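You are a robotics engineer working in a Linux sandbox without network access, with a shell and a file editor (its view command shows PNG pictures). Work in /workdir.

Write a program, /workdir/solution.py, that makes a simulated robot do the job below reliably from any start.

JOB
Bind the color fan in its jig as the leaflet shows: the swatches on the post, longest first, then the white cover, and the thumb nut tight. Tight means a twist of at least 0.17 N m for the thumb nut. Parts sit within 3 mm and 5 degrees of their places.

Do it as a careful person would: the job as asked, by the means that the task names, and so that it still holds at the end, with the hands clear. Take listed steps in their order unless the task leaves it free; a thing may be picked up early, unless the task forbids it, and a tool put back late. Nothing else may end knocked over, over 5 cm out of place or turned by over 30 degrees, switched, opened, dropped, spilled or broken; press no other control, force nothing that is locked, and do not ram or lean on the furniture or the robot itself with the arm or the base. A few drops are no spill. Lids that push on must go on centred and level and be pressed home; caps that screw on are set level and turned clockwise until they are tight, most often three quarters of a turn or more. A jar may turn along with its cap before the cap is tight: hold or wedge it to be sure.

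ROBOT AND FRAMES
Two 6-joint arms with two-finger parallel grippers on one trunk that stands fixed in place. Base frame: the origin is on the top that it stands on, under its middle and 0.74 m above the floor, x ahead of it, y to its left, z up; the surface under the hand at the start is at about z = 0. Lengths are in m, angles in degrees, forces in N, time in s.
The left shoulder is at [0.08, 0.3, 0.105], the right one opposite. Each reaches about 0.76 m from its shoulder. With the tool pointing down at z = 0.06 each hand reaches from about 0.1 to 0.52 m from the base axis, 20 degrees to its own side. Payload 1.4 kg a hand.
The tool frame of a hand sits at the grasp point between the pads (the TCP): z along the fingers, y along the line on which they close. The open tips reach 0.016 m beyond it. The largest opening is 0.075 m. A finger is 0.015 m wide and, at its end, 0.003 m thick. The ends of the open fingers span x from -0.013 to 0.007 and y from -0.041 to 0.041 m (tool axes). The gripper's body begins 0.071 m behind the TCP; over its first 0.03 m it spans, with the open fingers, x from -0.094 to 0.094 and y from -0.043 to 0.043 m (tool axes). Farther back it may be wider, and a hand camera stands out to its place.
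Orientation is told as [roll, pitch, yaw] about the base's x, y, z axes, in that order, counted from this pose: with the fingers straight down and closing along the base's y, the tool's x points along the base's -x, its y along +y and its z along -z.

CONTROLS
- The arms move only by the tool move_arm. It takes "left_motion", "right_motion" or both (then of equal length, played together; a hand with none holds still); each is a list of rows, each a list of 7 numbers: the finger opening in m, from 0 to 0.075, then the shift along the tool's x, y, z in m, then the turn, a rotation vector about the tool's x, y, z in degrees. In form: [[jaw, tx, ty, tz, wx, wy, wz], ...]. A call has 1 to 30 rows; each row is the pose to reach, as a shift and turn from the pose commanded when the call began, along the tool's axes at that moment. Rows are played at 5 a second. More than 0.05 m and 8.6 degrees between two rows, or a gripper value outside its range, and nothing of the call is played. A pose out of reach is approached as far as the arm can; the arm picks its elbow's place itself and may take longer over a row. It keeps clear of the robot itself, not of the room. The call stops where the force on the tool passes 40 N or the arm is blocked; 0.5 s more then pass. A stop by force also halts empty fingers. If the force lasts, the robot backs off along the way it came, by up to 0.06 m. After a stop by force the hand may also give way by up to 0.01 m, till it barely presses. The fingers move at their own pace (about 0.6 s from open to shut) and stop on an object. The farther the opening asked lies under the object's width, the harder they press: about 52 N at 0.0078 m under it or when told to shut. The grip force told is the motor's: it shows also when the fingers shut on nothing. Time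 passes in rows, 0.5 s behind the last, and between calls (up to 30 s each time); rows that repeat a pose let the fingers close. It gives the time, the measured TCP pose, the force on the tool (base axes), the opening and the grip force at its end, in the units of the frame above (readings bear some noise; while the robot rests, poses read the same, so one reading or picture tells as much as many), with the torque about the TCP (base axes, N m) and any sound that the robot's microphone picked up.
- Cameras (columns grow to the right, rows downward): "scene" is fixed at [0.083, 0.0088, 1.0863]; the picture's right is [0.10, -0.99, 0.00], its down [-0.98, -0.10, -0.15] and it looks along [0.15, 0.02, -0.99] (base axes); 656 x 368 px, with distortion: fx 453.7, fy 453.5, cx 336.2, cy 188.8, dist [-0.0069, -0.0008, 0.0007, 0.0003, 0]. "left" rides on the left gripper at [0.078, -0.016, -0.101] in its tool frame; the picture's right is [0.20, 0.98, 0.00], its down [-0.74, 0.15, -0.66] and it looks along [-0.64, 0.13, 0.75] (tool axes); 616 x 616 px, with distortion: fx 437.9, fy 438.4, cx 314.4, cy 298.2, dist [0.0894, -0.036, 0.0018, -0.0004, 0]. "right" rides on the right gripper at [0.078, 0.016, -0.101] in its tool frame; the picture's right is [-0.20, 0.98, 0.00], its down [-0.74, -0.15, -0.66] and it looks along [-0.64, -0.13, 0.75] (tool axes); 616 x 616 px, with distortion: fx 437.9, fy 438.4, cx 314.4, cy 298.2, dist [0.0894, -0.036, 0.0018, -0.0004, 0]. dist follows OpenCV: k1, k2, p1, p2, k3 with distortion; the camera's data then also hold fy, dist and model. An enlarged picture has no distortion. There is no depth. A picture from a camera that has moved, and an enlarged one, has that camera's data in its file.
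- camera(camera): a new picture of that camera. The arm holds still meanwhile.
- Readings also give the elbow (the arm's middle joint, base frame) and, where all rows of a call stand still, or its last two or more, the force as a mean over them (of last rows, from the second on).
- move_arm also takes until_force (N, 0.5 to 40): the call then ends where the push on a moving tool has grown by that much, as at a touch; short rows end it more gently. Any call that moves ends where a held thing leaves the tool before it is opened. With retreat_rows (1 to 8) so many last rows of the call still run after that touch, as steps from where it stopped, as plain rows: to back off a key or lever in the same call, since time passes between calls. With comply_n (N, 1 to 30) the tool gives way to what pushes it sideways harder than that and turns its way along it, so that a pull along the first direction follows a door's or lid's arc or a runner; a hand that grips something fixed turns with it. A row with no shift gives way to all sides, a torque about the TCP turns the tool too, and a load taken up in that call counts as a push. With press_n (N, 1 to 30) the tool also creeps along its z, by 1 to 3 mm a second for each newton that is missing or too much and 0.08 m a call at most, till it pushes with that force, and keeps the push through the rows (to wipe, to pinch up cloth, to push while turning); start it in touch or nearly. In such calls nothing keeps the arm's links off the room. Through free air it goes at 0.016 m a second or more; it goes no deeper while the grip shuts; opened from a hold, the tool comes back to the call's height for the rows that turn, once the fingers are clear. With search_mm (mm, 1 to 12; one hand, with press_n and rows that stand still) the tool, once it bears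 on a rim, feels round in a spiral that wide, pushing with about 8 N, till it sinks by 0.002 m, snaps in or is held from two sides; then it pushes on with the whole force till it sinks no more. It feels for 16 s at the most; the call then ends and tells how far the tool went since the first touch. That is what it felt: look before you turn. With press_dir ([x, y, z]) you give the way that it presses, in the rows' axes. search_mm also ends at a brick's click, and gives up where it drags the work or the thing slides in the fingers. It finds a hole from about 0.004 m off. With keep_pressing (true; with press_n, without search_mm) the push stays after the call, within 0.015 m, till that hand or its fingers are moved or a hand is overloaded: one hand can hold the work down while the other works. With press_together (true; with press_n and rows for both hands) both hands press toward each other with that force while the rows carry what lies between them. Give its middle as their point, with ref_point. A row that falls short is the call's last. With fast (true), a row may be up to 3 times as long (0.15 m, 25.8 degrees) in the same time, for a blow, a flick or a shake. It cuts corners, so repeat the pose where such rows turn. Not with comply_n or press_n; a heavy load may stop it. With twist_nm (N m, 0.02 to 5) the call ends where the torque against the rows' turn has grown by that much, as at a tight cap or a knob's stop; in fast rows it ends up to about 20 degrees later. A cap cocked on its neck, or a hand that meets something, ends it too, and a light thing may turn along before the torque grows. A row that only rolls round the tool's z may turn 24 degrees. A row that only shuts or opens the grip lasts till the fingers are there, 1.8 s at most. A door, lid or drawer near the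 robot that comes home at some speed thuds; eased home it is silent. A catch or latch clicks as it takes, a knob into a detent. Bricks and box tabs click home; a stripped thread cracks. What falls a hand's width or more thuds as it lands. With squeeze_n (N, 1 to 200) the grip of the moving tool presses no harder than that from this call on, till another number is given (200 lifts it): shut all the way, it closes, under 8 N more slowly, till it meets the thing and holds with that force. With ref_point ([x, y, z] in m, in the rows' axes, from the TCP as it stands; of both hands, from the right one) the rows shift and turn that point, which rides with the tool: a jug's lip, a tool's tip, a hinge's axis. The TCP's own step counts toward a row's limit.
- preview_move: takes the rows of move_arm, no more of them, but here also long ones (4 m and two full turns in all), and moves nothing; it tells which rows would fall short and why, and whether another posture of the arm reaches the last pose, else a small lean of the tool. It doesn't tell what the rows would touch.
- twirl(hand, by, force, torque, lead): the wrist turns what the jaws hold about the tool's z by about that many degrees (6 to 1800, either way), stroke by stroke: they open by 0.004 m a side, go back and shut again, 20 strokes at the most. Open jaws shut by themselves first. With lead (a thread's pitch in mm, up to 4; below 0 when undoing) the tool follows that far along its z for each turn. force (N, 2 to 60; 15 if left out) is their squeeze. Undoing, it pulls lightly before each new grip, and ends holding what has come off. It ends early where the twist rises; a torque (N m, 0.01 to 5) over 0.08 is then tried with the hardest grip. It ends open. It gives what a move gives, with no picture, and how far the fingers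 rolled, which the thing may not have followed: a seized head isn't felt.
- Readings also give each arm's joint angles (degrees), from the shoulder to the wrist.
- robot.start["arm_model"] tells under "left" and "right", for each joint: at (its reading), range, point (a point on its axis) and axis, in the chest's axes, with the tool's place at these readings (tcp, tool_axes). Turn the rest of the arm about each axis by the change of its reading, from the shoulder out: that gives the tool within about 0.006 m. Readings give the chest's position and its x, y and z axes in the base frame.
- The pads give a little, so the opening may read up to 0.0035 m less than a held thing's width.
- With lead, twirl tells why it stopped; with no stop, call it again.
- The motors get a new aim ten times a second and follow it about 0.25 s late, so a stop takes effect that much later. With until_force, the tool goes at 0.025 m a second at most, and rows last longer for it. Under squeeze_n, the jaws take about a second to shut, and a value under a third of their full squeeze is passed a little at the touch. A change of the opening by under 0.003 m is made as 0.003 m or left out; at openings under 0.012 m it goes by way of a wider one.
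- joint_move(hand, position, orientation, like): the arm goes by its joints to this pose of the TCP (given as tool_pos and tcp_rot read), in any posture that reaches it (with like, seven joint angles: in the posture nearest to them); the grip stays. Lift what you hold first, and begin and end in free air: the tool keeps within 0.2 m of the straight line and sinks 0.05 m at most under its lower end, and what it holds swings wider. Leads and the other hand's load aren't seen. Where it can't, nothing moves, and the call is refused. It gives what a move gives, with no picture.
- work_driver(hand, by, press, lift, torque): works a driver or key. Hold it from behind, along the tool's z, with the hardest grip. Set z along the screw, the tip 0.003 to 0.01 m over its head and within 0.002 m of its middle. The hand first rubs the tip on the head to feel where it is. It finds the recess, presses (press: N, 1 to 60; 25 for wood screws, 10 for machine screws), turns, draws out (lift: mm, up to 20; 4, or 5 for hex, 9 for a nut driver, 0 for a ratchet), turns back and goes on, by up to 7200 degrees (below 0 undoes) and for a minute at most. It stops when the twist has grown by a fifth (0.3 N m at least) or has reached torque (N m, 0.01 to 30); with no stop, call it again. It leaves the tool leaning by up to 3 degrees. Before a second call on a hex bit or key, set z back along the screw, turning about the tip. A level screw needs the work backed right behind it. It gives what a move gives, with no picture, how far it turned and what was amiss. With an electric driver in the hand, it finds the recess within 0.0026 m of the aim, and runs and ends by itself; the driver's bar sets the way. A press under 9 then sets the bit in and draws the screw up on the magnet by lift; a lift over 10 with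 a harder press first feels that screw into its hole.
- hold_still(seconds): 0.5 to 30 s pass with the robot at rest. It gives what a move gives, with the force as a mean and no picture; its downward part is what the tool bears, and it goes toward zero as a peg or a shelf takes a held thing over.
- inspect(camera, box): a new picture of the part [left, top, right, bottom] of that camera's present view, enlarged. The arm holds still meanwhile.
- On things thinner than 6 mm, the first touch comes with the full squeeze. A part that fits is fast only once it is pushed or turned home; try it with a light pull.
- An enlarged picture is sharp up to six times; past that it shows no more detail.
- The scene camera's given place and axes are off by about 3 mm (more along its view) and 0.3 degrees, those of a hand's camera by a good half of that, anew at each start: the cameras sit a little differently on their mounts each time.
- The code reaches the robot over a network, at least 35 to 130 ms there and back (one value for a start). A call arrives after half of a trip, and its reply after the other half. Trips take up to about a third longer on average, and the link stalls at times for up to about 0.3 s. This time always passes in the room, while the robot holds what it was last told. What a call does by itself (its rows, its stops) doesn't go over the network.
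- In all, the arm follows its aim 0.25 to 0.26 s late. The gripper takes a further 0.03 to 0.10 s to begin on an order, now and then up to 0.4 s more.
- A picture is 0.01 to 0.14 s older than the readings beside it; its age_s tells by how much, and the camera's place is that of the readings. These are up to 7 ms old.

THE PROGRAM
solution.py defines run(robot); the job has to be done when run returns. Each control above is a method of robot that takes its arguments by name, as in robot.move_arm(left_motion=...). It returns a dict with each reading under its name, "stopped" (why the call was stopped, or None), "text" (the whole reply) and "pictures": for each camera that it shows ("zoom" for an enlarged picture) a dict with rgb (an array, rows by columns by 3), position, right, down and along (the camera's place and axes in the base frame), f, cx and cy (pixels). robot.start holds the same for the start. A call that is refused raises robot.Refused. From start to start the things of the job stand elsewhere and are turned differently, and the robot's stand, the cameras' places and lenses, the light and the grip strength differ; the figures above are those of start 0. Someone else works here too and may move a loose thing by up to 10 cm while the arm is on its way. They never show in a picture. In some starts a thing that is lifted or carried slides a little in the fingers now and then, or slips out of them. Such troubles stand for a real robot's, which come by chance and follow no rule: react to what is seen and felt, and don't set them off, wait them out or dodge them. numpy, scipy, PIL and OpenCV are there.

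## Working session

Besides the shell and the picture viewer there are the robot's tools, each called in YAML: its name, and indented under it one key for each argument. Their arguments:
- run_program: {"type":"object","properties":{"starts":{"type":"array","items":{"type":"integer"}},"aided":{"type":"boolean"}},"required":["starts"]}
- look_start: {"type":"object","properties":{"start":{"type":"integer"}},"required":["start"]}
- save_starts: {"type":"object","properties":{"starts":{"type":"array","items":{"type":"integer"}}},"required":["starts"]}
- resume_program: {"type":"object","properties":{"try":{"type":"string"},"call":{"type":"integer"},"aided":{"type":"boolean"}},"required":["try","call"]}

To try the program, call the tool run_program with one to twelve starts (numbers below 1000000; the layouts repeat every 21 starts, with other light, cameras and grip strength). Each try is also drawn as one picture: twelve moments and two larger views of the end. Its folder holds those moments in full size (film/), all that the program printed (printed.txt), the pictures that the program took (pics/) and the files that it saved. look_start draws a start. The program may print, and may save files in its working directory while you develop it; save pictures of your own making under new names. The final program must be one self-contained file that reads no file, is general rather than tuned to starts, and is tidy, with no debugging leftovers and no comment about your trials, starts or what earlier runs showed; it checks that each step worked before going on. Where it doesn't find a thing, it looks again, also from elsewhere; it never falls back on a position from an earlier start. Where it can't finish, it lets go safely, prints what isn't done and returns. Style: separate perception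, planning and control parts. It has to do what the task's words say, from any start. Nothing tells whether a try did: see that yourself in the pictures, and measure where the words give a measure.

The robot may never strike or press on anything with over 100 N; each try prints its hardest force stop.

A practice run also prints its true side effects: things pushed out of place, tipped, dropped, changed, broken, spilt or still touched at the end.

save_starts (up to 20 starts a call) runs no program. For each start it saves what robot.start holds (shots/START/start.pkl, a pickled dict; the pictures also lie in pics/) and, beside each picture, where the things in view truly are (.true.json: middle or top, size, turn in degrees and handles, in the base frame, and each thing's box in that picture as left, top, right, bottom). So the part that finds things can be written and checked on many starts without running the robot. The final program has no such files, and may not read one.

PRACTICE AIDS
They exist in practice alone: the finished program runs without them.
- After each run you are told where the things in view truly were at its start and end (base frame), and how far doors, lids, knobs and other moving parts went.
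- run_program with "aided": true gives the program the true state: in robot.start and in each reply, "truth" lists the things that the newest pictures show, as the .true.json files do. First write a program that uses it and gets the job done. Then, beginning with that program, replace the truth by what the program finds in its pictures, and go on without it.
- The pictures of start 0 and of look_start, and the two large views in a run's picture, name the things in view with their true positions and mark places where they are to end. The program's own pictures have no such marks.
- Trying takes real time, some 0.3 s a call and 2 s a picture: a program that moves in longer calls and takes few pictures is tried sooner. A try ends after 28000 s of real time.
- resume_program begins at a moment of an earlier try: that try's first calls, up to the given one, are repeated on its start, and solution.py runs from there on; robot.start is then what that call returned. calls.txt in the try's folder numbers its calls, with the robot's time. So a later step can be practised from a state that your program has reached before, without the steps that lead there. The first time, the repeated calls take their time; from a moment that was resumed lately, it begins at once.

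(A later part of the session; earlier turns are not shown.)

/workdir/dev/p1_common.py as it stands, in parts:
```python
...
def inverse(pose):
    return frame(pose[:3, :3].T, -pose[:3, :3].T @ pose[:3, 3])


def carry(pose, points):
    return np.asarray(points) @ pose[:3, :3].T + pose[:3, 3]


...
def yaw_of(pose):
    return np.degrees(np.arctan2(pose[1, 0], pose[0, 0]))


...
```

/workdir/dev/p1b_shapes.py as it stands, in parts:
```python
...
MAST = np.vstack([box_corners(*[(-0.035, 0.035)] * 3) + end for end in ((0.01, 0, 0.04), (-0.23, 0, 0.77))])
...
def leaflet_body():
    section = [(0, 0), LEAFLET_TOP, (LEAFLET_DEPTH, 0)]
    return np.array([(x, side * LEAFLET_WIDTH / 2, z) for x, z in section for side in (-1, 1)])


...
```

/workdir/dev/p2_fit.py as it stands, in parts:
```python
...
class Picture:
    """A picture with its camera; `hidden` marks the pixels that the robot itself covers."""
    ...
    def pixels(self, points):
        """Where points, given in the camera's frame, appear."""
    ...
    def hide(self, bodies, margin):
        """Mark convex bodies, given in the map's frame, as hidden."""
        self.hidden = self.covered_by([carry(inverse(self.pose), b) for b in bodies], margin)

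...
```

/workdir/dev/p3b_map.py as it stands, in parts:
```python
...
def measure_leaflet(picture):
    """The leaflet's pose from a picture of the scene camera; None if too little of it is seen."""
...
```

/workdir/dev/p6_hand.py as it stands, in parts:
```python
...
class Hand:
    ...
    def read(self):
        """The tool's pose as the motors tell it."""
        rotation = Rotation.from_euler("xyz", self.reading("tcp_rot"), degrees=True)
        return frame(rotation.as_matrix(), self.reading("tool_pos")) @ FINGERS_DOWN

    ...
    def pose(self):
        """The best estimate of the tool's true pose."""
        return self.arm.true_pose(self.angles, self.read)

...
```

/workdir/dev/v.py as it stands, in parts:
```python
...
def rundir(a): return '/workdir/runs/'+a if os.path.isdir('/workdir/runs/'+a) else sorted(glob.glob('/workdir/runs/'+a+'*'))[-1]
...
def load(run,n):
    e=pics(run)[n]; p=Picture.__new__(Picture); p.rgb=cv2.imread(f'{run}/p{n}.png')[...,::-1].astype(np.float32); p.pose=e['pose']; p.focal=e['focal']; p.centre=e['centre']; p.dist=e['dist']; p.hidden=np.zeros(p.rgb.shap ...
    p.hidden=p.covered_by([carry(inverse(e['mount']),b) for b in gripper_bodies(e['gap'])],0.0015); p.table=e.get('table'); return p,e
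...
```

run_program:
  starts: [218,221,222,223,224,225,226,227,229,231,232,233]

```text
start 218: the program ran to its end; ended at 722 s after 467 calls; force stops 0; side effects: none; picture: runs/046_start218/film.png
truly, at the start (base frame, m): red swatch middle [0.224, -0.377, 0.014], turned -109.0 degrees; orange swatch middle [0.402, 0.151, 0.014], turned -70.0 degrees; yellow swatch middle [0.274, 0.105, 0.014], turned -70.0 degrees; green swatch middle [0.289, -0.399, 0.014], turned -109.0 degrees; blue swatch middle [0.338, 0.128, 0.014], turned -70.0 degrees; fan front cover middle [0.16, -0.355, 0.014], turned -109.0 degrees; thumb nut middle [0.392, -0.018, 0.008], turned -120.0 degrees; drying rest middle [0.224, -0.377, 0.006], turned -109.0 degrees; drying rest middle [0.338, 0.128, 0.006], turned -70.0 degrees; fan back cover middle [0.318, -0.15, 0.028], turned -90.0 degrees
truly, at the end (base frame, m): red swatch middle [0.318, -0.143, 0.016], turned -90.0 degrees; orange swatch middle [0.318, -0.136, 0.02], turned -90.0 degrees; yellow swatch middle [0.318, -0.129, 0.024], turned -90.0 degrees; green swatch middle [0.318, -0.122, 0.028], turned -90.0 degrees; blue swatch middle [0.318, -0.115, 0.032], turned -90.0 degrees; fan front cover middle [0.318, -0.108, 0.036], turned -90.0 degrees; thumb nut middle [0.318, -0.075, 0.045], turned -48.0 degrees; drying rest middle [0.224, -0.377, 0.006], turned -109.0 degrees; fan back cover middle [0.318, -0.15, 0.028], turned -90.0 degrees
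 SEATED True thumb nut [ -0.18   0.41  -0.51 |  0.12 -0.47 -0.07] p148 0.92 br 18/18 ho 21/24 si 58/63 t=712
The fan is bound and its nut is tight.
real time 998

start 221: the program ran to its end; ended at 638 s after 470 calls; force stops 0; side effects: none; picture: runs/046_start221/film.png
truly, at the start (base frame, m): red swatch middle [0.578, -0.51, 0.014], turned -77.0 degrees; orange swatch middle [0.299, -0.032, 0.014], turned -69.0 degrees; yellow swatch middle [0.172, -0.081, 0.014], turned -69.0 degrees; green swatch middle [0.644, -0.495, 0.014], turned -77.0 degrees; blue swatch middle [0.236, -0.057, 0.014], turned -69.0 degrees; fan front cover middle [0.511, -0.525, 0.014], turned -77.0 degrees; thumb nut middle [0.429, -0.07, 0.008], turned -70.0 degrees; drying rest middle [0.236, -0.057, 0.006], turned -69.0 degrees; drying rest middle [0.578, -0.51, 0.006], turned -77.0 degrees; fan leaflet middle [0.665, -0.05, 0.133], turned -34.0 degrees
truly, at the end (base frame, m): red swatch middle [0.467, -0.229, 0.016], turned -45.0 degrees; orange swatch middle [0.462, -0.224, 0.02], turned -45.0 degrees; yellow swatch middle [0.457, -0.219, 0.024], turned -45.0 degrees; green swatch middle [0.452, -0.214, 0.028], turned -45.0 degrees; blue swatch middle [0.447, -0.209, 0.032], turned -45.0 degrees; fan front cover middle [0.442, -0.204, 0.036], turned -45.0 degrees; thumb nut middle [0.419, -0.181, 0.045], turned 69.0 degrees
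 SEATED True thumb nut [ -0.60   0.62  -0.70 |  0.42 -0.34 -0.34] p155 0.95 br 17/17 ho 22/24 si 60/63 t=629
The fan is bound and its nut is tight.
real time 1055

start 222: the program ran to its end; ended at 721 s after 461 calls; force stops 0; side effects: none; picture: runs/046_start222/film.png
truly, at the start (base frame, m): red swatch middle [0.247, -0.358, 0.014], turned -81.0 degrees; orange swatch middle [0.324, 0.136, 0.014], turned -82.0 degrees; yellow swatch middle [0.189, 0.117, 0.014], turned -82.0 degrees; green swatch middle [0.314, -0.348, 0.014], turned -81.0 degrees; blue swatch middle [0.256, 0.127, 0.014], turned -82.0 degrees; fan front cover middle [0.18, -0.368, 0.014], turned -81.0 degrees; thumb nut middle [0.386, 0.018, 0.008], turned -57.0 degrees; drying rest middle [0.247, -0.358, 0.006], turned -81.0 degrees; fan leaflet middle [0.563, -0.118, 0.133], turned -89.0 degrees; drying rest middle [0.256, 0.127, 0.006], turned -82.0 degrees; fan back cover middle [0.268, -0.1, 0.028], turned -90.0 degrees
truly, at the end (base frame, m): red swatch middle [0.268, -0.093, 0.016], turned -90.0 degrees; orange swatch middle [0.268, -0.087, 0.02], turned -90.0 degrees; yellow swatch middle [0.268, -0.08, 0.024], turned -90.0 degrees; green swatch middle [0.268, -0.073, 0.028], turned -90.0 degrees; blue swatch middle [0.268, -0.065, 0.032], turned -90.0 degrees; fan front cover middle [0.268, -0.058, 0.036], turned -90.0 degrees; thumb nut middle [0.268, -0.025, 0.045], turned 152.0 degrees; drying rest middle [0.247, -0.358, 0.006], turned -81.0 degrees; drying rest middle [0.256, 0.127, 0.006], turned -82.0 degrees
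 SEATED True thumb nut [ -0.02   0.18  -1.00 |  0.13 -0.46  0.12] p146 0.95 br 19/19 ho 21/24 si 61/63 t=710
The fan is bound and its nut is tight.
real time 1043

start 223: the program ran to its end; ended at 691 s after 455 calls; force stops 0; side effects: none; picture: runs/046_start223/film.png
truly, at the start (base frame, m): red swatch middle [0.337, -0.355, 0.014], turned -103.0 degrees; orange swatch middle [0.344, 0.159, 0.014], turned -99.0 degrees; yellow swatch middle [0.209, 0.179, 0.014], turned -99.0 degrees; green swatch middle [0.404, -0.37, 0.014], turned -103.0 degrees; blue swatch middle [0.277, 0.169, 0.014], turned -99.0 degrees; fan front cover middle [0.271, -0.34, 0.014], turned -103.0 degrees; thumb nut middle [0.423, -0.241, 0.008], turned -114.0 degrees; drying rest middle [0.337, -0.355, 0.006], turned -103.0 degrees; drying rest middle [0.277, 0.169, 0.006], turned -99.0 degrees; fan back cover middle [0.318, -0.1, 0.028], turned -90.0 degrees; fan leaflet middle [0.602, -0.148, 0.133], turned -77.0 degrees
truly, at the end (base frame, m): red swatch middle [0.318, -0.093, 0.016], turned -91.0 degrees; orange swatch middle [0.318, -0.086, 0.02], turned -91.0 degrees; yellow swatch middle [0.318, -0.079, 0.024], turned -90.0 degrees; green swatch middle [0.318, -0.072, 0.028], turned -90.0 degrees; blue swatch middle [0.318, -0.065, 0.032], turned -90.0 degrees; fan front cover middle [0.318, -0.058, 0.036], turned -90.0 degrees; thumb nut middle [0.318, -0.025, 0.045], turned -95.0 degrees; drying rest middle [0.338, -0.355, 0.006], turned -103.0 degrees; drying rest middle [0.28, 0.169, 0.006], turned -99.0 degrees; fan back cover middle [0.318, -0.1, 0.028], turned -90.0 degrees
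 SEATED True thumb nut [  0.16   0.41  -0.58 | -0.15 -0.45  0.08] p131 0.82 br 18/18 ho 13/24 si 55/63 t=681
The fan is bound and its nut is tight.
real time 1112

start 224: the program ran to its end; ended at 571 s after 370 calls; force stops 0; side effects: none; picture: runs/046_start224/film.png
truly, at the start (base frame, m): red swatch middle [0.349, -0.381, 0.014], turned -108.0 degrees; orange swatch middle [0.414, 0.091, 0.014], turned -120.0 degrees; yellow swatch middle [0.297, 0.159, 0.014], turned -120.0 degrees; green swatch middle [0.413, -0.402, 0.014], turned -108.0 degrees; blue swatch middle [0.355, 0.125, 0.014], turned -120.0 degrees; fan front cover middle [0.284, -0.36, 0.014], turned -108.0 degrees; thumb nut middle [0.165, -0.204, 0.008], turned -27.0 degrees; drying rest middle [0.349, -0.381, 0.006], turned -108.0 degrees; drying rest middle [0.355, 0.125, 0.006], turned -120.0 degrees; fan back cover middle [0.318, -0.1, 0.028], turned -90.0 degrees; fan leaflet middle [0.608, -0.126, 0.133], turned -93.0 degrees
truly, at the end (base frame, m): red swatch middle [0.318, -0.093, 0.016], turned -90.0 degrees; orange swatch middle [0.318, -0.087, 0.02], turned -90.0 degrees; yellow swatch middle [0.318, -0.079, 0.024], turned -90.0 degrees; green swatch middle [0.318, -0.072, 0.028], turned -90.0 degrees; blue swatch middle [0.318, -0.065, 0.032], turned -90.0 degrees; fan front cover middle [0.318, -0.058, 0.036], turned -89.0 degrees; thumb nut middle [0.318, -0.025, 0.045], turned -11.0 degrees; drying rest middle [0.349, -0.381, 0.006], turned -108.0 degrees
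 SEATED True thumb nut [  0.26   0.11  -0.39 |  0.10 -0.20 -0.18] p109 0.93 br 18/18 ho 20/24 si 60/63 t=561
The fan is bound and its nut is tight.
real time 899

start 225: the program ran to its end; ended at 655 s after 430 calls; force stops 0; side effects: none; picture: runs/046_start225/film.png
truly, at the start (base frame, m): red swatch middle [0.24, -0.419, 0.014], turned -96.0 degrees; orange swatch middle [0.311, 0.089, 0.014], turned -85.0 degrees; yellow swatch middle [0.176, 0.078, 0.014], turned -85.0 degrees; green swatch middle [0.308, -0.426, 0.014], turned -96.0 degrees; blue swatch middle [0.243, 0.084, 0.014], turned -85.0 degrees; fan front cover middle [0.172, -0.413, 0.014], turned -96.0 degrees; thumb nut middle [0.42, -0.126, 0.008], turned -72.0 degrees; drying rest middle [0.24, -0.419, 0.006], turned -96.0 degrees; drying rest middle [0.243, 0.084, 0.006], turned -85.0 degrees; fan back cover middle [0.318, -0.15, 0.028], turned -90.0 degrees
truly, at the end (base frame, m): red swatch middle [0.318, -0.143, 0.016], turned -90.0 degrees; orange swatch middle [0.318, -0.136, 0.02], turned -90.0 degrees; yellow swatch middle [0.318, -0.129, 0.024], turned -90.0 degrees; green swatch middle [0.318, -0.122, 0.028], turned -90.0 degrees; blue swatch middle [0.318, -0.115, 0.032], turned -90.0 degrees; fan front cover middle [0.318, -0.108, 0.036], turned -90.0 degrees; thumb nut middle [0.318, -0.075, 0.045], turned 108.0 degrees; drying rest middle [0.24, -0.419, 0.006], turned -96.0 degrees; fan back cover middle [0.318, -0.15, 0.028], turned -90.0 degrees
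 SEATED True thumb nut [ -0.21   0.42  -0.55 |  0.07 -0.44  0.00] p136 0.94 br 18/18 ho 22/24 si 59/63 t=645
The fan is bound and its nut is tight.
real time 1006

start 226: the program ran to its end; ended at 852 s after 517 calls; force stops 0; side effects: none; picture: runs/046_start226/film.png
truly, at the start (base frame, m): red swatch middle [0.251, -0.411, 0.014], turned -102.0 degrees; orange swatch middle [0.452, 0.134, 0.014], turned -85.0 degrees; yellow swatch middle [0.317, 0.121, 0.014], turned -85.0 degrees; green swatch middle [0.317, -0.425, 0.014], turned -102.0 degrees; blue swatch middle [0.385, 0.128, 0.014], turned -85.0 degrees; fan front cover middle [0.184, -0.396, 0.014], turned -102.0 degrees; thumb nut middle [0.175, -0.147, 0.008], turned -32.0 degrees; drying rest middle [0.251, -0.411, 0.006], turned -102.0 degrees; drying rest middle [0.385, 0.128, 0.006], turned -85.0 degrees; fan back cover middle [0.268, -0.15, 0.028], turned -90.0 degrees; fan leaflet middle [0.496, -0.189, 0.133], turned -94.0 degrees
truly, at the end (base frame, m): red swatch middle [0.268, -0.142, 0.016], turned -90.0 degrees; orange swatch middle [0.268, -0.136, 0.02], turned -91.0 degrees; yellow swatch middle [0.268, -0.129, 0.024], turned -91.0 degrees; green swatch middle [0.268, -0.121, 0.028], turned -90.0 degrees; blue swatch middle [0.268, -0.114, 0.032], turned -90.0 degrees; fan front cover middle [0.268, -0.107, 0.036], turned -90.0 degrees; thumb nut middle [0.268, -0.075, 0.045], turned -58.0 degrees; drying rest middle [0.251, -0.411, 0.006], turned -102.0 degrees; fan back cover middle [0.268, -0.15, 0.028], turned -90.0 degrees
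 SEATED True thumb nut [ -0.83   0.15  -1.28 |  0.21 -0.42  0.01] p166 0.90 br 18/18 ho 17/24 si 59/63 t=842
The fan is bound and its nut is tight.
real time 1276

start 227: the program ran to its end; ended at 602 s after 396 calls; force stops 0; side effects: none; picture: runs/046_start227/film.png
truly, at the start (base frame, m): red swatch middle [0.323, -0.363, 0.014], turned -84.0 degrees; orange swatch middle [0.465, 0.118, 0.014], turned -123.0 degrees; yellow swatch middle [0.35, 0.191, 0.014], turned -123.0 degrees; green swatch middle [0.39, -0.355, 0.014], turned -84.0 degrees; blue swatch middle [0.407, 0.154, 0.014], turned -123.0 degrees; fan front cover middle [0.255, -0.37, 0.014], turned -84.0 degrees; thumb nut middle [0.393, -0.246, 0.008], turned -73.0 degrees; drying rest middle [0.323, -0.363, 0.006], turned -84.0 degrees; drying rest middle [0.407, 0.154, 0.006], turned -123.0 degrees; fan leaflet middle [0.571, -0.214, 0.133], turned -82.0 degrees; fan back cover middle [0.318, -0.1, 0.028], turned -90.0 degrees
truly, at the end (base frame, m): red swatch middle [0.318, -0.093, 0.016], turned -90.0 degrees; orange swatch middle [0.318, -0.086, 0.02], turned -90.0 degrees; yellow swatch middle [0.318, -0.079, 0.024], turned -90.0 degrees; green swatch middle [0.318, -0.072, 0.028], turned -90.0 degrees; blue swatch middle [0.318, -0.065, 0.032], turned -90.0 degrees; fan front cover middle [0.318, -0.058, 0.036], turned -89.0 degrees; thumb nut middle [0.318, -0.025, 0.045], turned 36.0 degrees; drying rest middle [0.323, -0.363, 0.006], turned -84.0 degrees
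 SEATED True thumb nut [  0.03   0.13  -0.68 |  0.17 -0.18  0.04] p127 0.91 br 17/17 ho 19/24 si 59/63 t=592
The fan is bound and its nut is tight.
real time 997

start 229: the program ran to its end; ended at 546 s after 364 calls; force stops 0; side effects: none; picture: runs/046_start229/film.png
truly, at the start (base frame, m): red swatch middle [0.342, -0.428, 0.014], turned -71.0 degrees; orange swatch middle [0.311, 0.122, 0.014], turned -96.0 degrees; yellow swatch middle [0.176, 0.136, 0.014], turned -96.0 degrees; green swatch middle [0.406, -0.406, 0.014], turned -71.0 degrees; blue swatch middle [0.244, 0.129, 0.014], turned -96.0 degrees; fan front cover middle [0.277, -0.449, 0.014], turned -71.0 degrees; thumb nut middle [0.25, -0.157, 0.008], turned -53.0 degrees; drying rest middle [0.342, -0.428, 0.006], turned -71.0 degrees; fan back cover middle [0.318, -0.15, 0.028], turned -90.0 degrees; drying rest middle [0.244, 0.129, 0.006], turned -96.0 degrees; fan leaflet middle [0.589, -0.076, 0.133], turned -76.0 degrees
truly, at the end (base frame, m): red swatch middle [0.318, -0.143, 0.016], turned -90.0 degrees; orange swatch middle [0.318, -0.136, 0.02], turned -90.0 degrees; yellow swatch middle [0.318, -0.129, 0.024], turned -90.0 degrees; green swatch middle [0.318, -0.122, 0.028], turned -90.0 degrees; blue swatch middle [0.318, -0.115, 0.032], turned -90.0 degrees; fan front cover middle [0.318, -0.108, 0.036], turned -90.0 degrees; thumb nut middle [0.318, -0.075, 0.045], turned -100.0 degrees; drying rest middle [0.342, -0.428, 0.006], turned -71.0 degrees; drying rest middle [0.244, 0.129, 0.006], turned -96.0 degrees
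 SEATED True thumb nut [ -0.16   0.32  -0.85 | -0.15 -0.36  0.03] p111 0.95 br 18/18 ho 21/24 si 61/63 t=536
The fan is bound and its nut is tight.
real time 892

start 231: the program ran to its end; ended at 599 s after 439 calls; force stops 0; side effects: none; picture: runs/046_start231/film.png
truly, at the start (base frame, m): red swatch middle [0.441, -0.379, 0.014], turned -95.0 degrees; orange swatch middle [0.342, 0.127, 0.014], turned -81.0 degrees; yellow swatch middle [0.207, 0.106, 0.014], turned -81.0 degrees; green swatch middle [0.509, -0.385, 0.014], turned -95.0 degrees; blue swatch middle [0.274, 0.116, 0.014], turned -81.0 degrees; fan front cover middle [0.374, -0.373, 0.014], turned -95.0 degrees; thumb nut middle [0.456, -0.057, 0.008], turned 171.0 degrees; drying rest middle [0.441, -0.379, 0.006], turned -95.0 degrees; fan back cover middle [0.318, -0.1, 0.028], turned -90.0 degrees; drying rest middle [0.274, 0.116, 0.006], turned -81.0 degrees; fan leaflet middle [0.602, -0.032, 0.133], turned -93.0 degrees
truly, at the end (base frame, m): red swatch middle [0.318, -0.093, 0.016], turned -90.0 degrees; orange swatch middle [0.318, -0.086, 0.02], turned -90.0 degrees; yellow swatch middle [0.318, -0.079, 0.024], turned -90.0 degrees; green swatch middle [0.318, -0.072, 0.028], turned -90.0 degrees; blue swatch middle [0.318, -0.065, 0.032], turned -90.0 degrees; fan front cover middle [0.318, -0.058, 0.036], turned -90.0 degrees; thumb nut middle [0.318, -0.025, 0.045], turned -14.0 degrees; drying rest middle [0.442, -0.379, 0.006], turned -95.0 degrees; drying rest middle [0.274, 0.116, 0.006], turned -81.0 degrees
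 SEATED True thumb nut [ -0.59   0.21  -0.59 | -0.10 -0.18 -0.02] p144 0.90 br 18/18 ho 17/24 si 59/63 t=590
The fan is bound and its nut is tight.
real time 979

start 232: the program ran to its end; ended at 644 s after 414 calls; force stops 0; side effects: none; picture: runs/046_start232/film.png
truly, at the start (base frame, m): red swatch middle [0.301, -0.375, 0.014], turned -92.0 degrees; orange swatch middle [0.438, 0.213, 0.014], turned -60.0 degrees; yellow swatch middle [0.321, 0.144, 0.014], turned -60.0 degrees; green swatch middle [0.369, -0.377, 0.014], turned -92.0 degrees; blue swatch middle [0.38, 0.178, 0.014], turned -60.0 degrees; fan front cover middle [0.233, -0.373, 0.014], turned -92.0 degrees; thumb nut middle [0.132, -0.003, 0.008], turned -165.0 degrees; drying rest middle [0.38, 0.178, 0.006], turned -60.0 degrees; drying rest middle [0.301, -0.375, 0.006], turned -92.0 degrees; fan leaflet middle [0.585, -0.186, 0.133], turned -103.0 degrees; fan back cover middle [0.318, -0.1, 0.028], turned -90.0 degrees
truly, at the end (base frame, m): red swatch middle [0.318, -0.093, 0.016], turned -90.0 degrees; orange swatch middle [0.318, -0.086, 0.02], turned -90.0 degrees; yellow swatch middle [0.318, -0.079, 0.024], turned -90.0 degrees; green swatch middle [0.318, -0.072, 0.028], turned -90.0 degrees; blue swatch middle [0.318, -0.065, 0.032], turned -90.0 degrees; fan front cover middle [0.318, -0.058, 0.036], turned -90.0 degrees; thumb nut middle [0.318, -0.025, 0.045], turned -121.0 degrees; drying rest middle [0.301, -0.375, 0.006], turned -92.0 degrees
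 SEATED True thumb nut [ -0.06   0.23  -0.76 |  0.09 -0.18  0.07] p132 0.90 br 18/18 ho 17/24 si 59/63 t=634
The fan is bound and its nut is tight.
real time 964

start 233: the program ran to its end; ended at 707 s after 449 calls; force stops 0; side effects: none; picture: runs/046_start233/film.png
truly, at the start (base frame, m): red swatch middle [0.224, -0.334, 0.014], turned -111.0 degrees; orange swatch middle [0.313, 0.153, 0.014], turned -94.0 degrees; yellow swatch middle [0.178, 0.162, 0.014], turned -94.0 degrees; green swatch middle [0.288, -0.358, 0.014], turned -111.0 degrees; blue swatch middle [0.245, 0.158, 0.014], turned -94.0 degrees; fan front cover middle [0.161, -0.31, 0.014], turned -111.0 degrees; thumb nut middle [0.459, -0.017, 0.008], turned 5.0 degrees; drying rest middle [0.224, -0.334, 0.006], turned -111.0 degrees; drying rest middle [0.245, 0.158, 0.006], turned -94.0 degrees; fan back cover middle [0.318, -0.1, 0.028], turned -90.0 degrees; fan leaflet middle [0.616, -0.053, 0.133], turned -98.0 degrees
truly, at the end (base frame, m): red swatch middle [0.318, -0.093, 0.016], turned -90.0 degrees; orange swatch middle [0.318, -0.086, 0.02], turned -90.0 degrees; yellow swatch middle [0.318, -0.079, 0.024], turned -90.0 degrees; green swatch middle [0.318, -0.072, 0.028], turned -90.0 degrees; blue swatch middle [0.319, -0.065, 0.032], turned -90.0 degrees; fan front cover middle [0.318, -0.058, 0.036], turned -90.0 degrees; thumb nut middle [0.318, -0.025, 0.045], turned -161.0 degrees; drying rest middle [0.224, -0.334, 0.006], turned -111.0 degrees; drying rest middle [0.245, 0.158, 0.006], turned -94.0 degrees
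 SEATED True thumb nut [ -0.02   0.54  -0.42 |  0.31 -0.25 -0.24] p141 0.90 br 19/19 ho 18/24 si 58/63 t=697
The fan is bound and its nut is tight.
real time 1015
```

```bash
cd /workdir; mkdir -p dev/bak46; cp dev/p*.py dev/bak46/; for d in runs/046_*; do echo "== $d"; grep -h "Trouble\|SHOVED\|false lead\|SEATED False\|Traceback" $d/log.txt | grep -v "taken in another way" | cut -c1-110; done; grep -h STRAIN runs/046_*/log.txt | awk '{printf $3" "}'
```

```text
== runs/046_start218
Trouble: the jig lies the other way round.
 false lead white cover [627.  43.  14.]
Trouble: the white cover is not where it was seen.
== runs/046_start221
Trouble: stopped in row 5 (right hand): the held thing left the tool; the commanded pose is now the measured o
Trouble: the white cover does not go over the post.
 false lead thumb nut [431. -72.  12.]
Trouble: the thumb nut is not where it was seen.
== runs/046_start222
Trouble: stopped in row 10 (right hand): the held thing left the tool; the commanded pose is now the measured 
== runs/046_start223
 #310 SHOVED [ -1.03   0.99  41.28 |  2.25 -0.46 -129.76] lag [-0.1  2.1  4. ]
== runs/046_start224
== runs/046_start225
== runs/046_start226
Trouble: there is no clear way for the right arm.
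Trouble: there is no clear way for the right arm.
Trouble: the thumb nut is not where it was seen.
Trouble: the thumb nut is not where it was seen.
Trouble: the thumb nut is not where it was seen.
Trouble: the thumb nut is not where it was seen.
Trouble: the thumb nut is not where it was seen.
 false lead thumb nut [ 545. -518.   14.]
Trouble: the thumb nut lies where no hand can take it.
== runs/046_start227
== runs/046_start229
== runs/046_start231
== runs/046_start232
== runs/046_start233
Trouble: stopped in row 5 (right hand): the held thing left the tool; the commanded pose is now the measured o
Trouble: stopped in row 5 (right hand): the held thing left the tool; the commanded pose is now the measured o
0.33 0.36 0.38 0.01 0.38 0.38 0.39 0.03 0.43 0.33 0.33 0.23 0.33 0.33 0.24 0.33 
```

```bash
cd /workdir; grep -v "follow\| post \|nudged\|screw\|gripped\|dabbed" runs/046_start226/log.txt | sed -n '/SEATED True white/,$p' | cut -c1-150; grep -B3 -A3 "no clear way" runs/046_start226/log.txt | cut -c1-130;  grep -B4 -A5 SHOVED runs/046_start223/log.txt | cut -c1-100
```

```text
 SEATED True white cover [ -0.22   0.02   1.51 | -0.76  0.71 -0.10] p98 0.96 en 42/42 ho 18/24 si 95/96 t=417
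#285 PLAN thumb nut right x0 h-70 p-0 r0 d-3.9 
Trouble: there is no clear way for the right arm.
#286 PLAN thumb nut right x0 h-70 p-0 r0 d-3.9 
Trouble: there is no clear way for the right arm.
#286 PLAN thumb nut right x0 h70 p-0 r0 d-3.9 
 locate p99 None
Trouble: the thumb nut is not where it was seen.
#289 PLAN thumb nut right x0 h-20 p45 r0 d-3.9 (380 -90 0.0 y-60.0 l0.0)
 locate p100 (505 -504 29.5 y136.7 l79.7) 0.67 si 22/33
  nut p101 (519 -495 20.8 y123.8 l79.1) 0.74 si 54/73
Trouble: the thumb nut has to be taken in another way.
#293 PLAN thumb nut right x3 h134 p-59 r-0 d-1.6 (287 32 3.7 y-79.1 l24.1)
 locate p102 None
Trouble: the thumb nut is not where it was seen.
#295 PLAN thumb nut right x0 h170 p30 r0 d-3.9 (350 0 0.0 y-90.0 l0.0)
 locate p103 (542 -511 11.3 y-43.6 l75.2) 0.66 si 48/73
  nut p104 (535 -509 17.5 y-41.0 l75.3) 0.70 si 50/71
Trouble: the thumb nut has to be taken in another way.
#298 PLAN thumb nut right x-3 h-127 p55 r-0 d-1.5 (291 29 2.4 y23.6 l15.3)
 locate p105 None
Trouble: the thumb nut is not where it was seen.
#300 PLAN thumb nut right x0 h-50 p40 r0 d-3.9 (380 -90 0.0 y-90.0 l0.0)
 locate p106 None
Trouble: the thumb nut is not where it was seen.
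#302 PLAN thumb nut right x0 h-20 p45 r0 d-3.9 (380 -90 0.0 y-60.0 l0.0)
 locate p107 (547 -483 12.3 y143.1 l77.8) 0.72 si 31/43
  nut p108 (539 -492 19.5 y156.9 l79.8) 0.72 si 52/72
Trouble: the thumb nut has to be taken in another way.
#305 PLAN thumb nut right x2 h118 p-60 r0 d-1.6 (287 32 3.9 y-94.0 l24.8)
 locate p109 None
Trouble: the thumb nut is not where it was seen.
#307 PLAN thumb nut right x0 h130 p30 r0 d-3.9 (290 0 0.0 y-90.0 l0.0)
 locate p110 (537 -505 30.7 y108.3 l87.5) 0.68 si 45/66
  nut p111 (538 -504 31.5 y80.0 l86.4) 0.70 si 50/71
Trouble: the thumb nut has to be taken in another way.
#310 PLAN thumb nut right x-4 h-51 p-86 r0 d-3.5 (282 35 12.1 y62.9 l86.4)
 locate p112 (549 -525 11.6 y-91.5 l104.5) 0.66 si 48/73
  nut p113 (546 -509 11.5 y-82.8 l76.1) 0.76 si 54/71
Trouble: the thumb nut has to be taken in another way.
#313 PLAN thumb nut None
 false lead thumb nut [ 545. -518.   14.]
Trouble: the thumb nut lies where no hand can take it.
overview 5 pics jig (278 -82 0.0 y-90.0 l0.0) leaflet (431 -216 0.0 y-4.2 l0.0) brass(182 -152 0.0 y60.0 l0.0)
#319 searched thumb nut jig (278 -82 0.0 y-90.0 l0.0) brass(182 -152 0.0 y60.0 l0.0)
#319 PLAN thumb nut right x0 h10 p-0 r0 d-3.9 
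 locate p114 (186 -152 0.9 y-0.8 l0.5) 0.97 br 16/16 ho 24/24 si 60/63
  nut p115 (186 -150 3.7 y-1.7 l0.8) 1.00 br 17/17 ho 24/24 si 63/63
 held [ -0.78  -0.15  19.38 depth -3.2 p120 1.00 br 14/14 ho 24/24 si 29/29
TIGHTEN at 340 [ -0.79   0.21  43.97 |  0.05  0.22 -125.29] lag [-0.4  1.   5.3]
 held [  0.64  -0.04  18.67 depth -2.5 p147 0.91 br 13/13 ho 18/24 si 29/29
 held [ -0.01  -0.00  18.30 depth -2.2 p150 0.97 br 13/13 ho 22/24 si 28/28
 held [  0.51  -0.18  19.37 depth -3.2 p154 0.97 br 13/13 ho 22/24 si 30/30
 held [  0.29  -0.15  17.98 depth -1.9 p157 0.91 br 13/13 ho 18/24 si 29/29
 #493 STRAIN 0.03 free [0.07, 0.08, 0.07, 0.07, 0.08, 0.1, 0.04, 0.03, 0.04, 0.05, 0.07, 0.12]
 #512 STRAIN 0.43 free [0.07, 0.08, 0.07, 0.07, 0.08, 0.1, 0.04, 0.03, 0.04, 0.05, 0.07, 0.12]
 SEATED True thumb nut [ -0.83   0.15  -1.28 |  0.21 -0.42  0.01] p166 0.90 br 18/18 ho 17/24 si 59/63 t=842
The fan is bound and its nut is tight.
real time 1276
 #281 nudged [ -0.55  -0.03  35.08 | -0.05  0.24  0.04] lag [2.3 6.2 6.1]
 SEATED True white cover [ -0.22   0.02   1.51 | -0.76  0.71 -0.10] p98 0.96 en 42/42 ho 18/24 si 95/96 t=417
#285 PLAN thumb nut right x0 h-70 p-0 r0 d-3.9 
Trouble: there is no clear way for the right arm.
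#286 PLAN thumb nut right x0 h-70 p-0 r0 d-3.9 
Trouble: there is no clear way for the right arm.
#286 PLAN thumb nut right x0 h70 p-0 r0 d-3.9 
 locate p99 None
Trouble: the thumb nut is not where it was seen.
 follow (307 -23 40.8 y139.8 l0.8) tips [ 0.9 -1.7  6.1] p93 0.98 br 18/18 ho 24/24 si 61/63
 follow (307 -23 41.0 y139.9 l1.0) tips [ 0.3 -0.3  2.8] p94 0.91 br 18/18 ho 18/24 si 60/63
 gripped z 40.7
 #309 post [  1.41   0.26  40.86 |  1.59 -0.62 -129.80] lag [-0.5  2.5  1.6] held [ 0.3  0.  18.8] j
 #310 SHOVED [ -1.03   0.99  41.28 |  2.25 -0.46 -129.76] lag [-0.1  2.1  4. ]
 follow (307 -21 40.5 y140.1 l0.1) tips [ 1.5 -0.6  2.6] p96 0.93 br 18/18 ho 19/24 si 61/63
 gripped z 39.3
 held [  2.08  -0.12  15.98 depth 0.3 p98 0.94 br 13/13 ho 20/24 si 29/29
 #315 post [ -0.25   0.71  41.89 | -0.09 -0.41 -129.63] lag [-1.1  1.8  1.8] held [ 2.1 -0.1 16. ] j
 #320 screw 180 met False free [0.09]
```

```bash
cd /workdir; python dev/v.py 046_start226 99r 104 113; python -c "
import cv2; a=cv2.imread('/workdir/m.png'); cv2.imwrite('/workdir/m.png',cv2.resize(a,None,fx=0.7,fy=0.7,interpolation=cv2.INTER_AREA))"; grep -n "brass(" runs/046_start226/log.txt | sed 's/\(.\{25\}\).*\(brass([^)]*)\).*/\1 \2/' | head; python - <<'E'
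import pickle
S=pickle.load(open('/workdir/runs/046_start226/states.pkl','rb'))
for k,s in S.items():
    n=s['world']['loose'].get('thumb nut'); print(k,None if n is None else (n[:3,3]*1e3).round(),end='; ')
E
```

```text
2:overview 10 pics jig (2 brass(182 -152 0.0 y60.0 l0.0)
25:overview 5 pics jig (2 brass(182 -154 0.0 y60.0 l0.0)
26:#62 searched orange sw brass(183 -165 0.0 y150.0 l0.0)
115:overview 5 pics jig ( brass(182 -152 0.0 y60.0 l0.0)
116:#255 searched white c brass(492 -544 0.0 y150.0 l0.0)
175:overview 5 pics jig ( brass(182 -152 0.0 y60.0 l0.0)
176:#319 searched thumb n brass(182 -152 0.0 y60.0 l0.0)
12 [ 182. -152.    0.]; 49 [317.  -3.   0.]; 109 [ 183. -165.    0.]; 138 [ 183. -165.    0.]; 173 [ 388. -273.    0.]; 177 [ 388. -273.    0.]; 217 [ 388. -273.    0.]; 285 [ 492. -544.    0.]; 286 [ 492. -544.    0.]; 289 [ 502. -485.    0.]; 293 [ 519. -495.   21.]; 295 [ 537. -534.    0.]; 298 [ 535. -509.   18.]; 300 [ 523. -509.    0.]; 302 [ 531. -484.    0.]; 305 [ 539. -492.   20.]; 307 [ 548. -535.    0.]; 310 [ 538. -504.   32.]; 313 None; 340 [ 186. -151.    0.]; 
```

View /workdir/m.png

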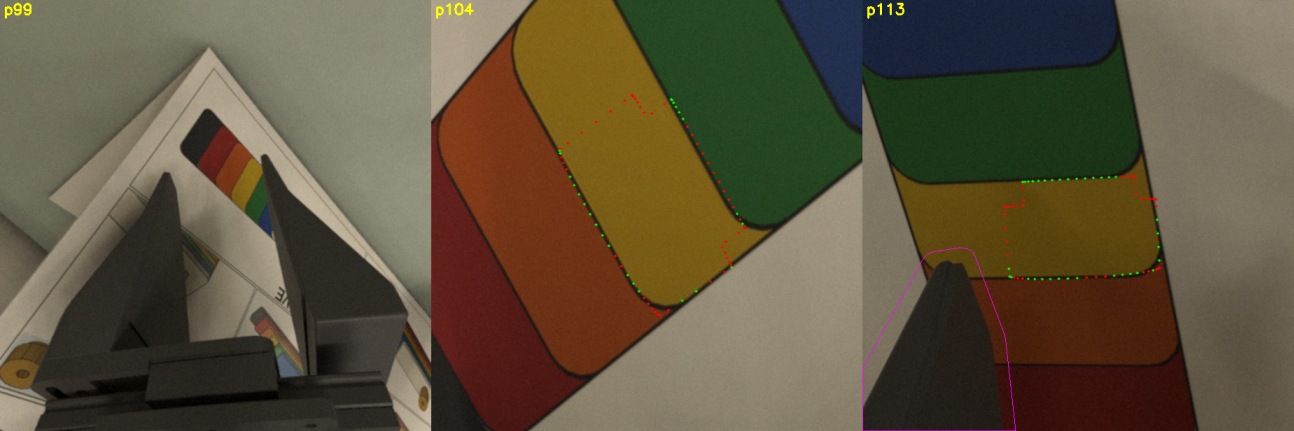

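```bash
cd /workdir; ls runs/046_start226/pics | grep scene | grep png | tr '\n' ' '; cat > dev/j4.py <<'E'
exec(open('/workdir/dev/v.py').read().split("if __name__")[0]); import json
run=rundir('046_start226'); L=pickle.load(open(run+'/states.pkl','rb'))[285]['world']['leaflet']
def scene(f):
    d=json.load(open(f[:-3]+'json')); d['rgb']=cv2.imread(f)[...,::-1]; return Picture(d)
fs=sorted(glob.glob(run+'/pics/*scene.png')); ims=[]
for p in (scene(fs[1]),scene(fs[-1]),load(run,99)[0]):
    im=p.rgb[...,::-1].astype(np.uint8).copy(); px=p.pixels(carry(inverse(p.pose)@L,leaflet_body())).astype(int)
    for a,b in((0,1),(0,2),(1,3),(2,3),(2,4),(3,5)): cv2.line(im,tuple(px[a].tolist()),tuple(px[b].tolist()),(255,0,255),1)
    ims.append(cv2.resize(im,None,fx=400/im.shape[0],fy=400/im.shape[0]))
    if len(ims)<3:
        p.hide([MAST],0.008); m=measure_leaflet(p); print((m[:3,3]*1e3).round(),yaw_of(m))
cv2.imwrite('/workdir/m.png',np.hstack(ims)); print(load(run,99)[0].pose[:3,3])
E
python dev/j4.py
```

```text
000_scene.png 001_scene.png 009_scene.png 063_scene.png 254_scene.png 359_scene.png [ 413. -192.    0.] -5.7104290334795476
[ 466. -394.    0.] 19.852718412334305
[ 0.4561 -0.614   0.1942]
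```

View /workdir/m.png

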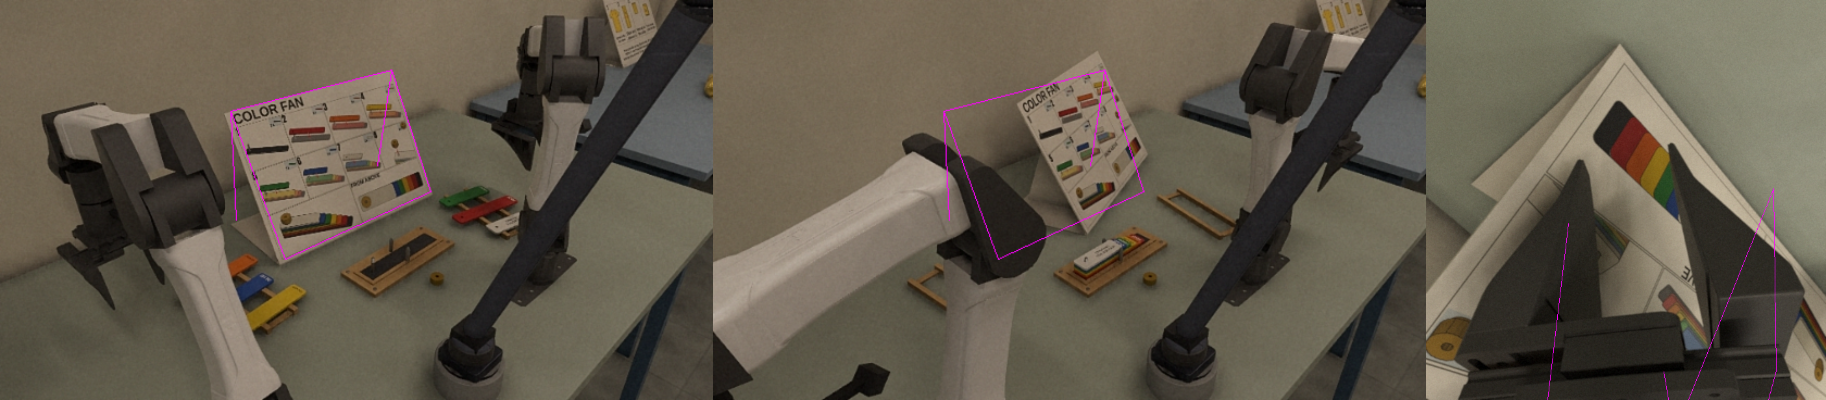

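```bash
cd /workdir; cat > dev/j5.py <<'E'
exec(open('/workdir/dev/v.py').read().split("if __name__")[0]); import json
def scene(f):
    d=json.load(open(f[:-3]+'json')); d['rgb']=cv2.imread(f)[...,::-1]; return Picture(d)
for f in sorted(glob.glob(rundir('046_start226')+'/pics/*scene.png')):
    p=scene(f); p.hide([MAST],0.008); m=measure_leaflet(p); print(f[-13:],m is not None and ((m[:3,3]*1e3).round(),round(yaw_of(m))))
E
python dev/j5.py; grep "searched\|PLAN\|Trouble\|SEATED" runs/046_start226/log.txt | head -22 | cut -c1-90
```

```text
000_scene.png (array([ 413., -192.,    0.]), -6)
001_scene.png (array([ 413., -192.,    0.]), -6)
009_scene.png False
063_scene.png False
254_scene.png (array([ 401., -384.,    0.]), 10)
359_scene.png (array([ 466., -394.,    0.]), 20)
#12 PLAN red swatch right x20 h-180 p10 r0 d2.5 
 SEATED True red swatch [  0.28  -0.54   0.92 |  0.82 -2.41 -0.02] p11 0.88 en 18/21 ho 13
#62 searched orange swatch jig (278 -82 0.0 y-90.0 l0.0) green(343 -394 12.0 y-101.0 l0.0)
#62 PLAN orange swatch left x15 h0 p10 r0 d2.5 
 SEATED True orange swatch [  0.23   0.24   0.78 | -0.25  0.19 -0.46] p32 0.94 en 37/42 ho
#109 PLAN yellow swatch left x15 h0 p10 r0 d2.5 
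 SEATED True yellow swatch [  0.40  -0.68   0.61 |  0.19  0.06  0.16] p43 0.96 en 41/42 ho
#138 PLAN green swatch right x35 h-180 p-0 r0 d2.5 
 SEATED True green swatch [  0.13  -0.08  -0.38 |  0.31 -0.34  0.34] p56 0.93 en 21/21 ho 
#173 PLAN blue swatch left x15 h0 p10 r0 d2.5 
Trouble: the blue swatch has to be taken in another way.
#177 PLAN blue swatch left x45 h0 p10 r0 d2.5 
 SEATED True blue swatch [ -0.17  -0.70   1.25 |  0.04  0.41  0.11] p71 0.94 en 38/40 ho 1
#255 searched white cover jig (278 -82 0.0 y-90.0 l0.0) brass(492 -544 0.0 y150.0 l0.0) wh
#255 PLAN white cover right x40 h0 p-20 r0 d-0.0 
 SEATED True white cover [ -0.22   0.02   1.51 | -0.76  0.71 -0.10] p98 0.96 en 42/42 ho 1
#285 PLAN thumb nut right x0 h-70 p-0 r0 d-3.9 
Trouble: there is no clear way for the right arm.
#286 PLAN thumb nut right x0 h-70 p-0 r0 d-3.9 
Trouble: there is no clear way for the right arm.
#286 PLAN thumb nut right x0 h70 p-0 r0 d-3.9 
Trouble: the thumb nut is not where it was seen.
```

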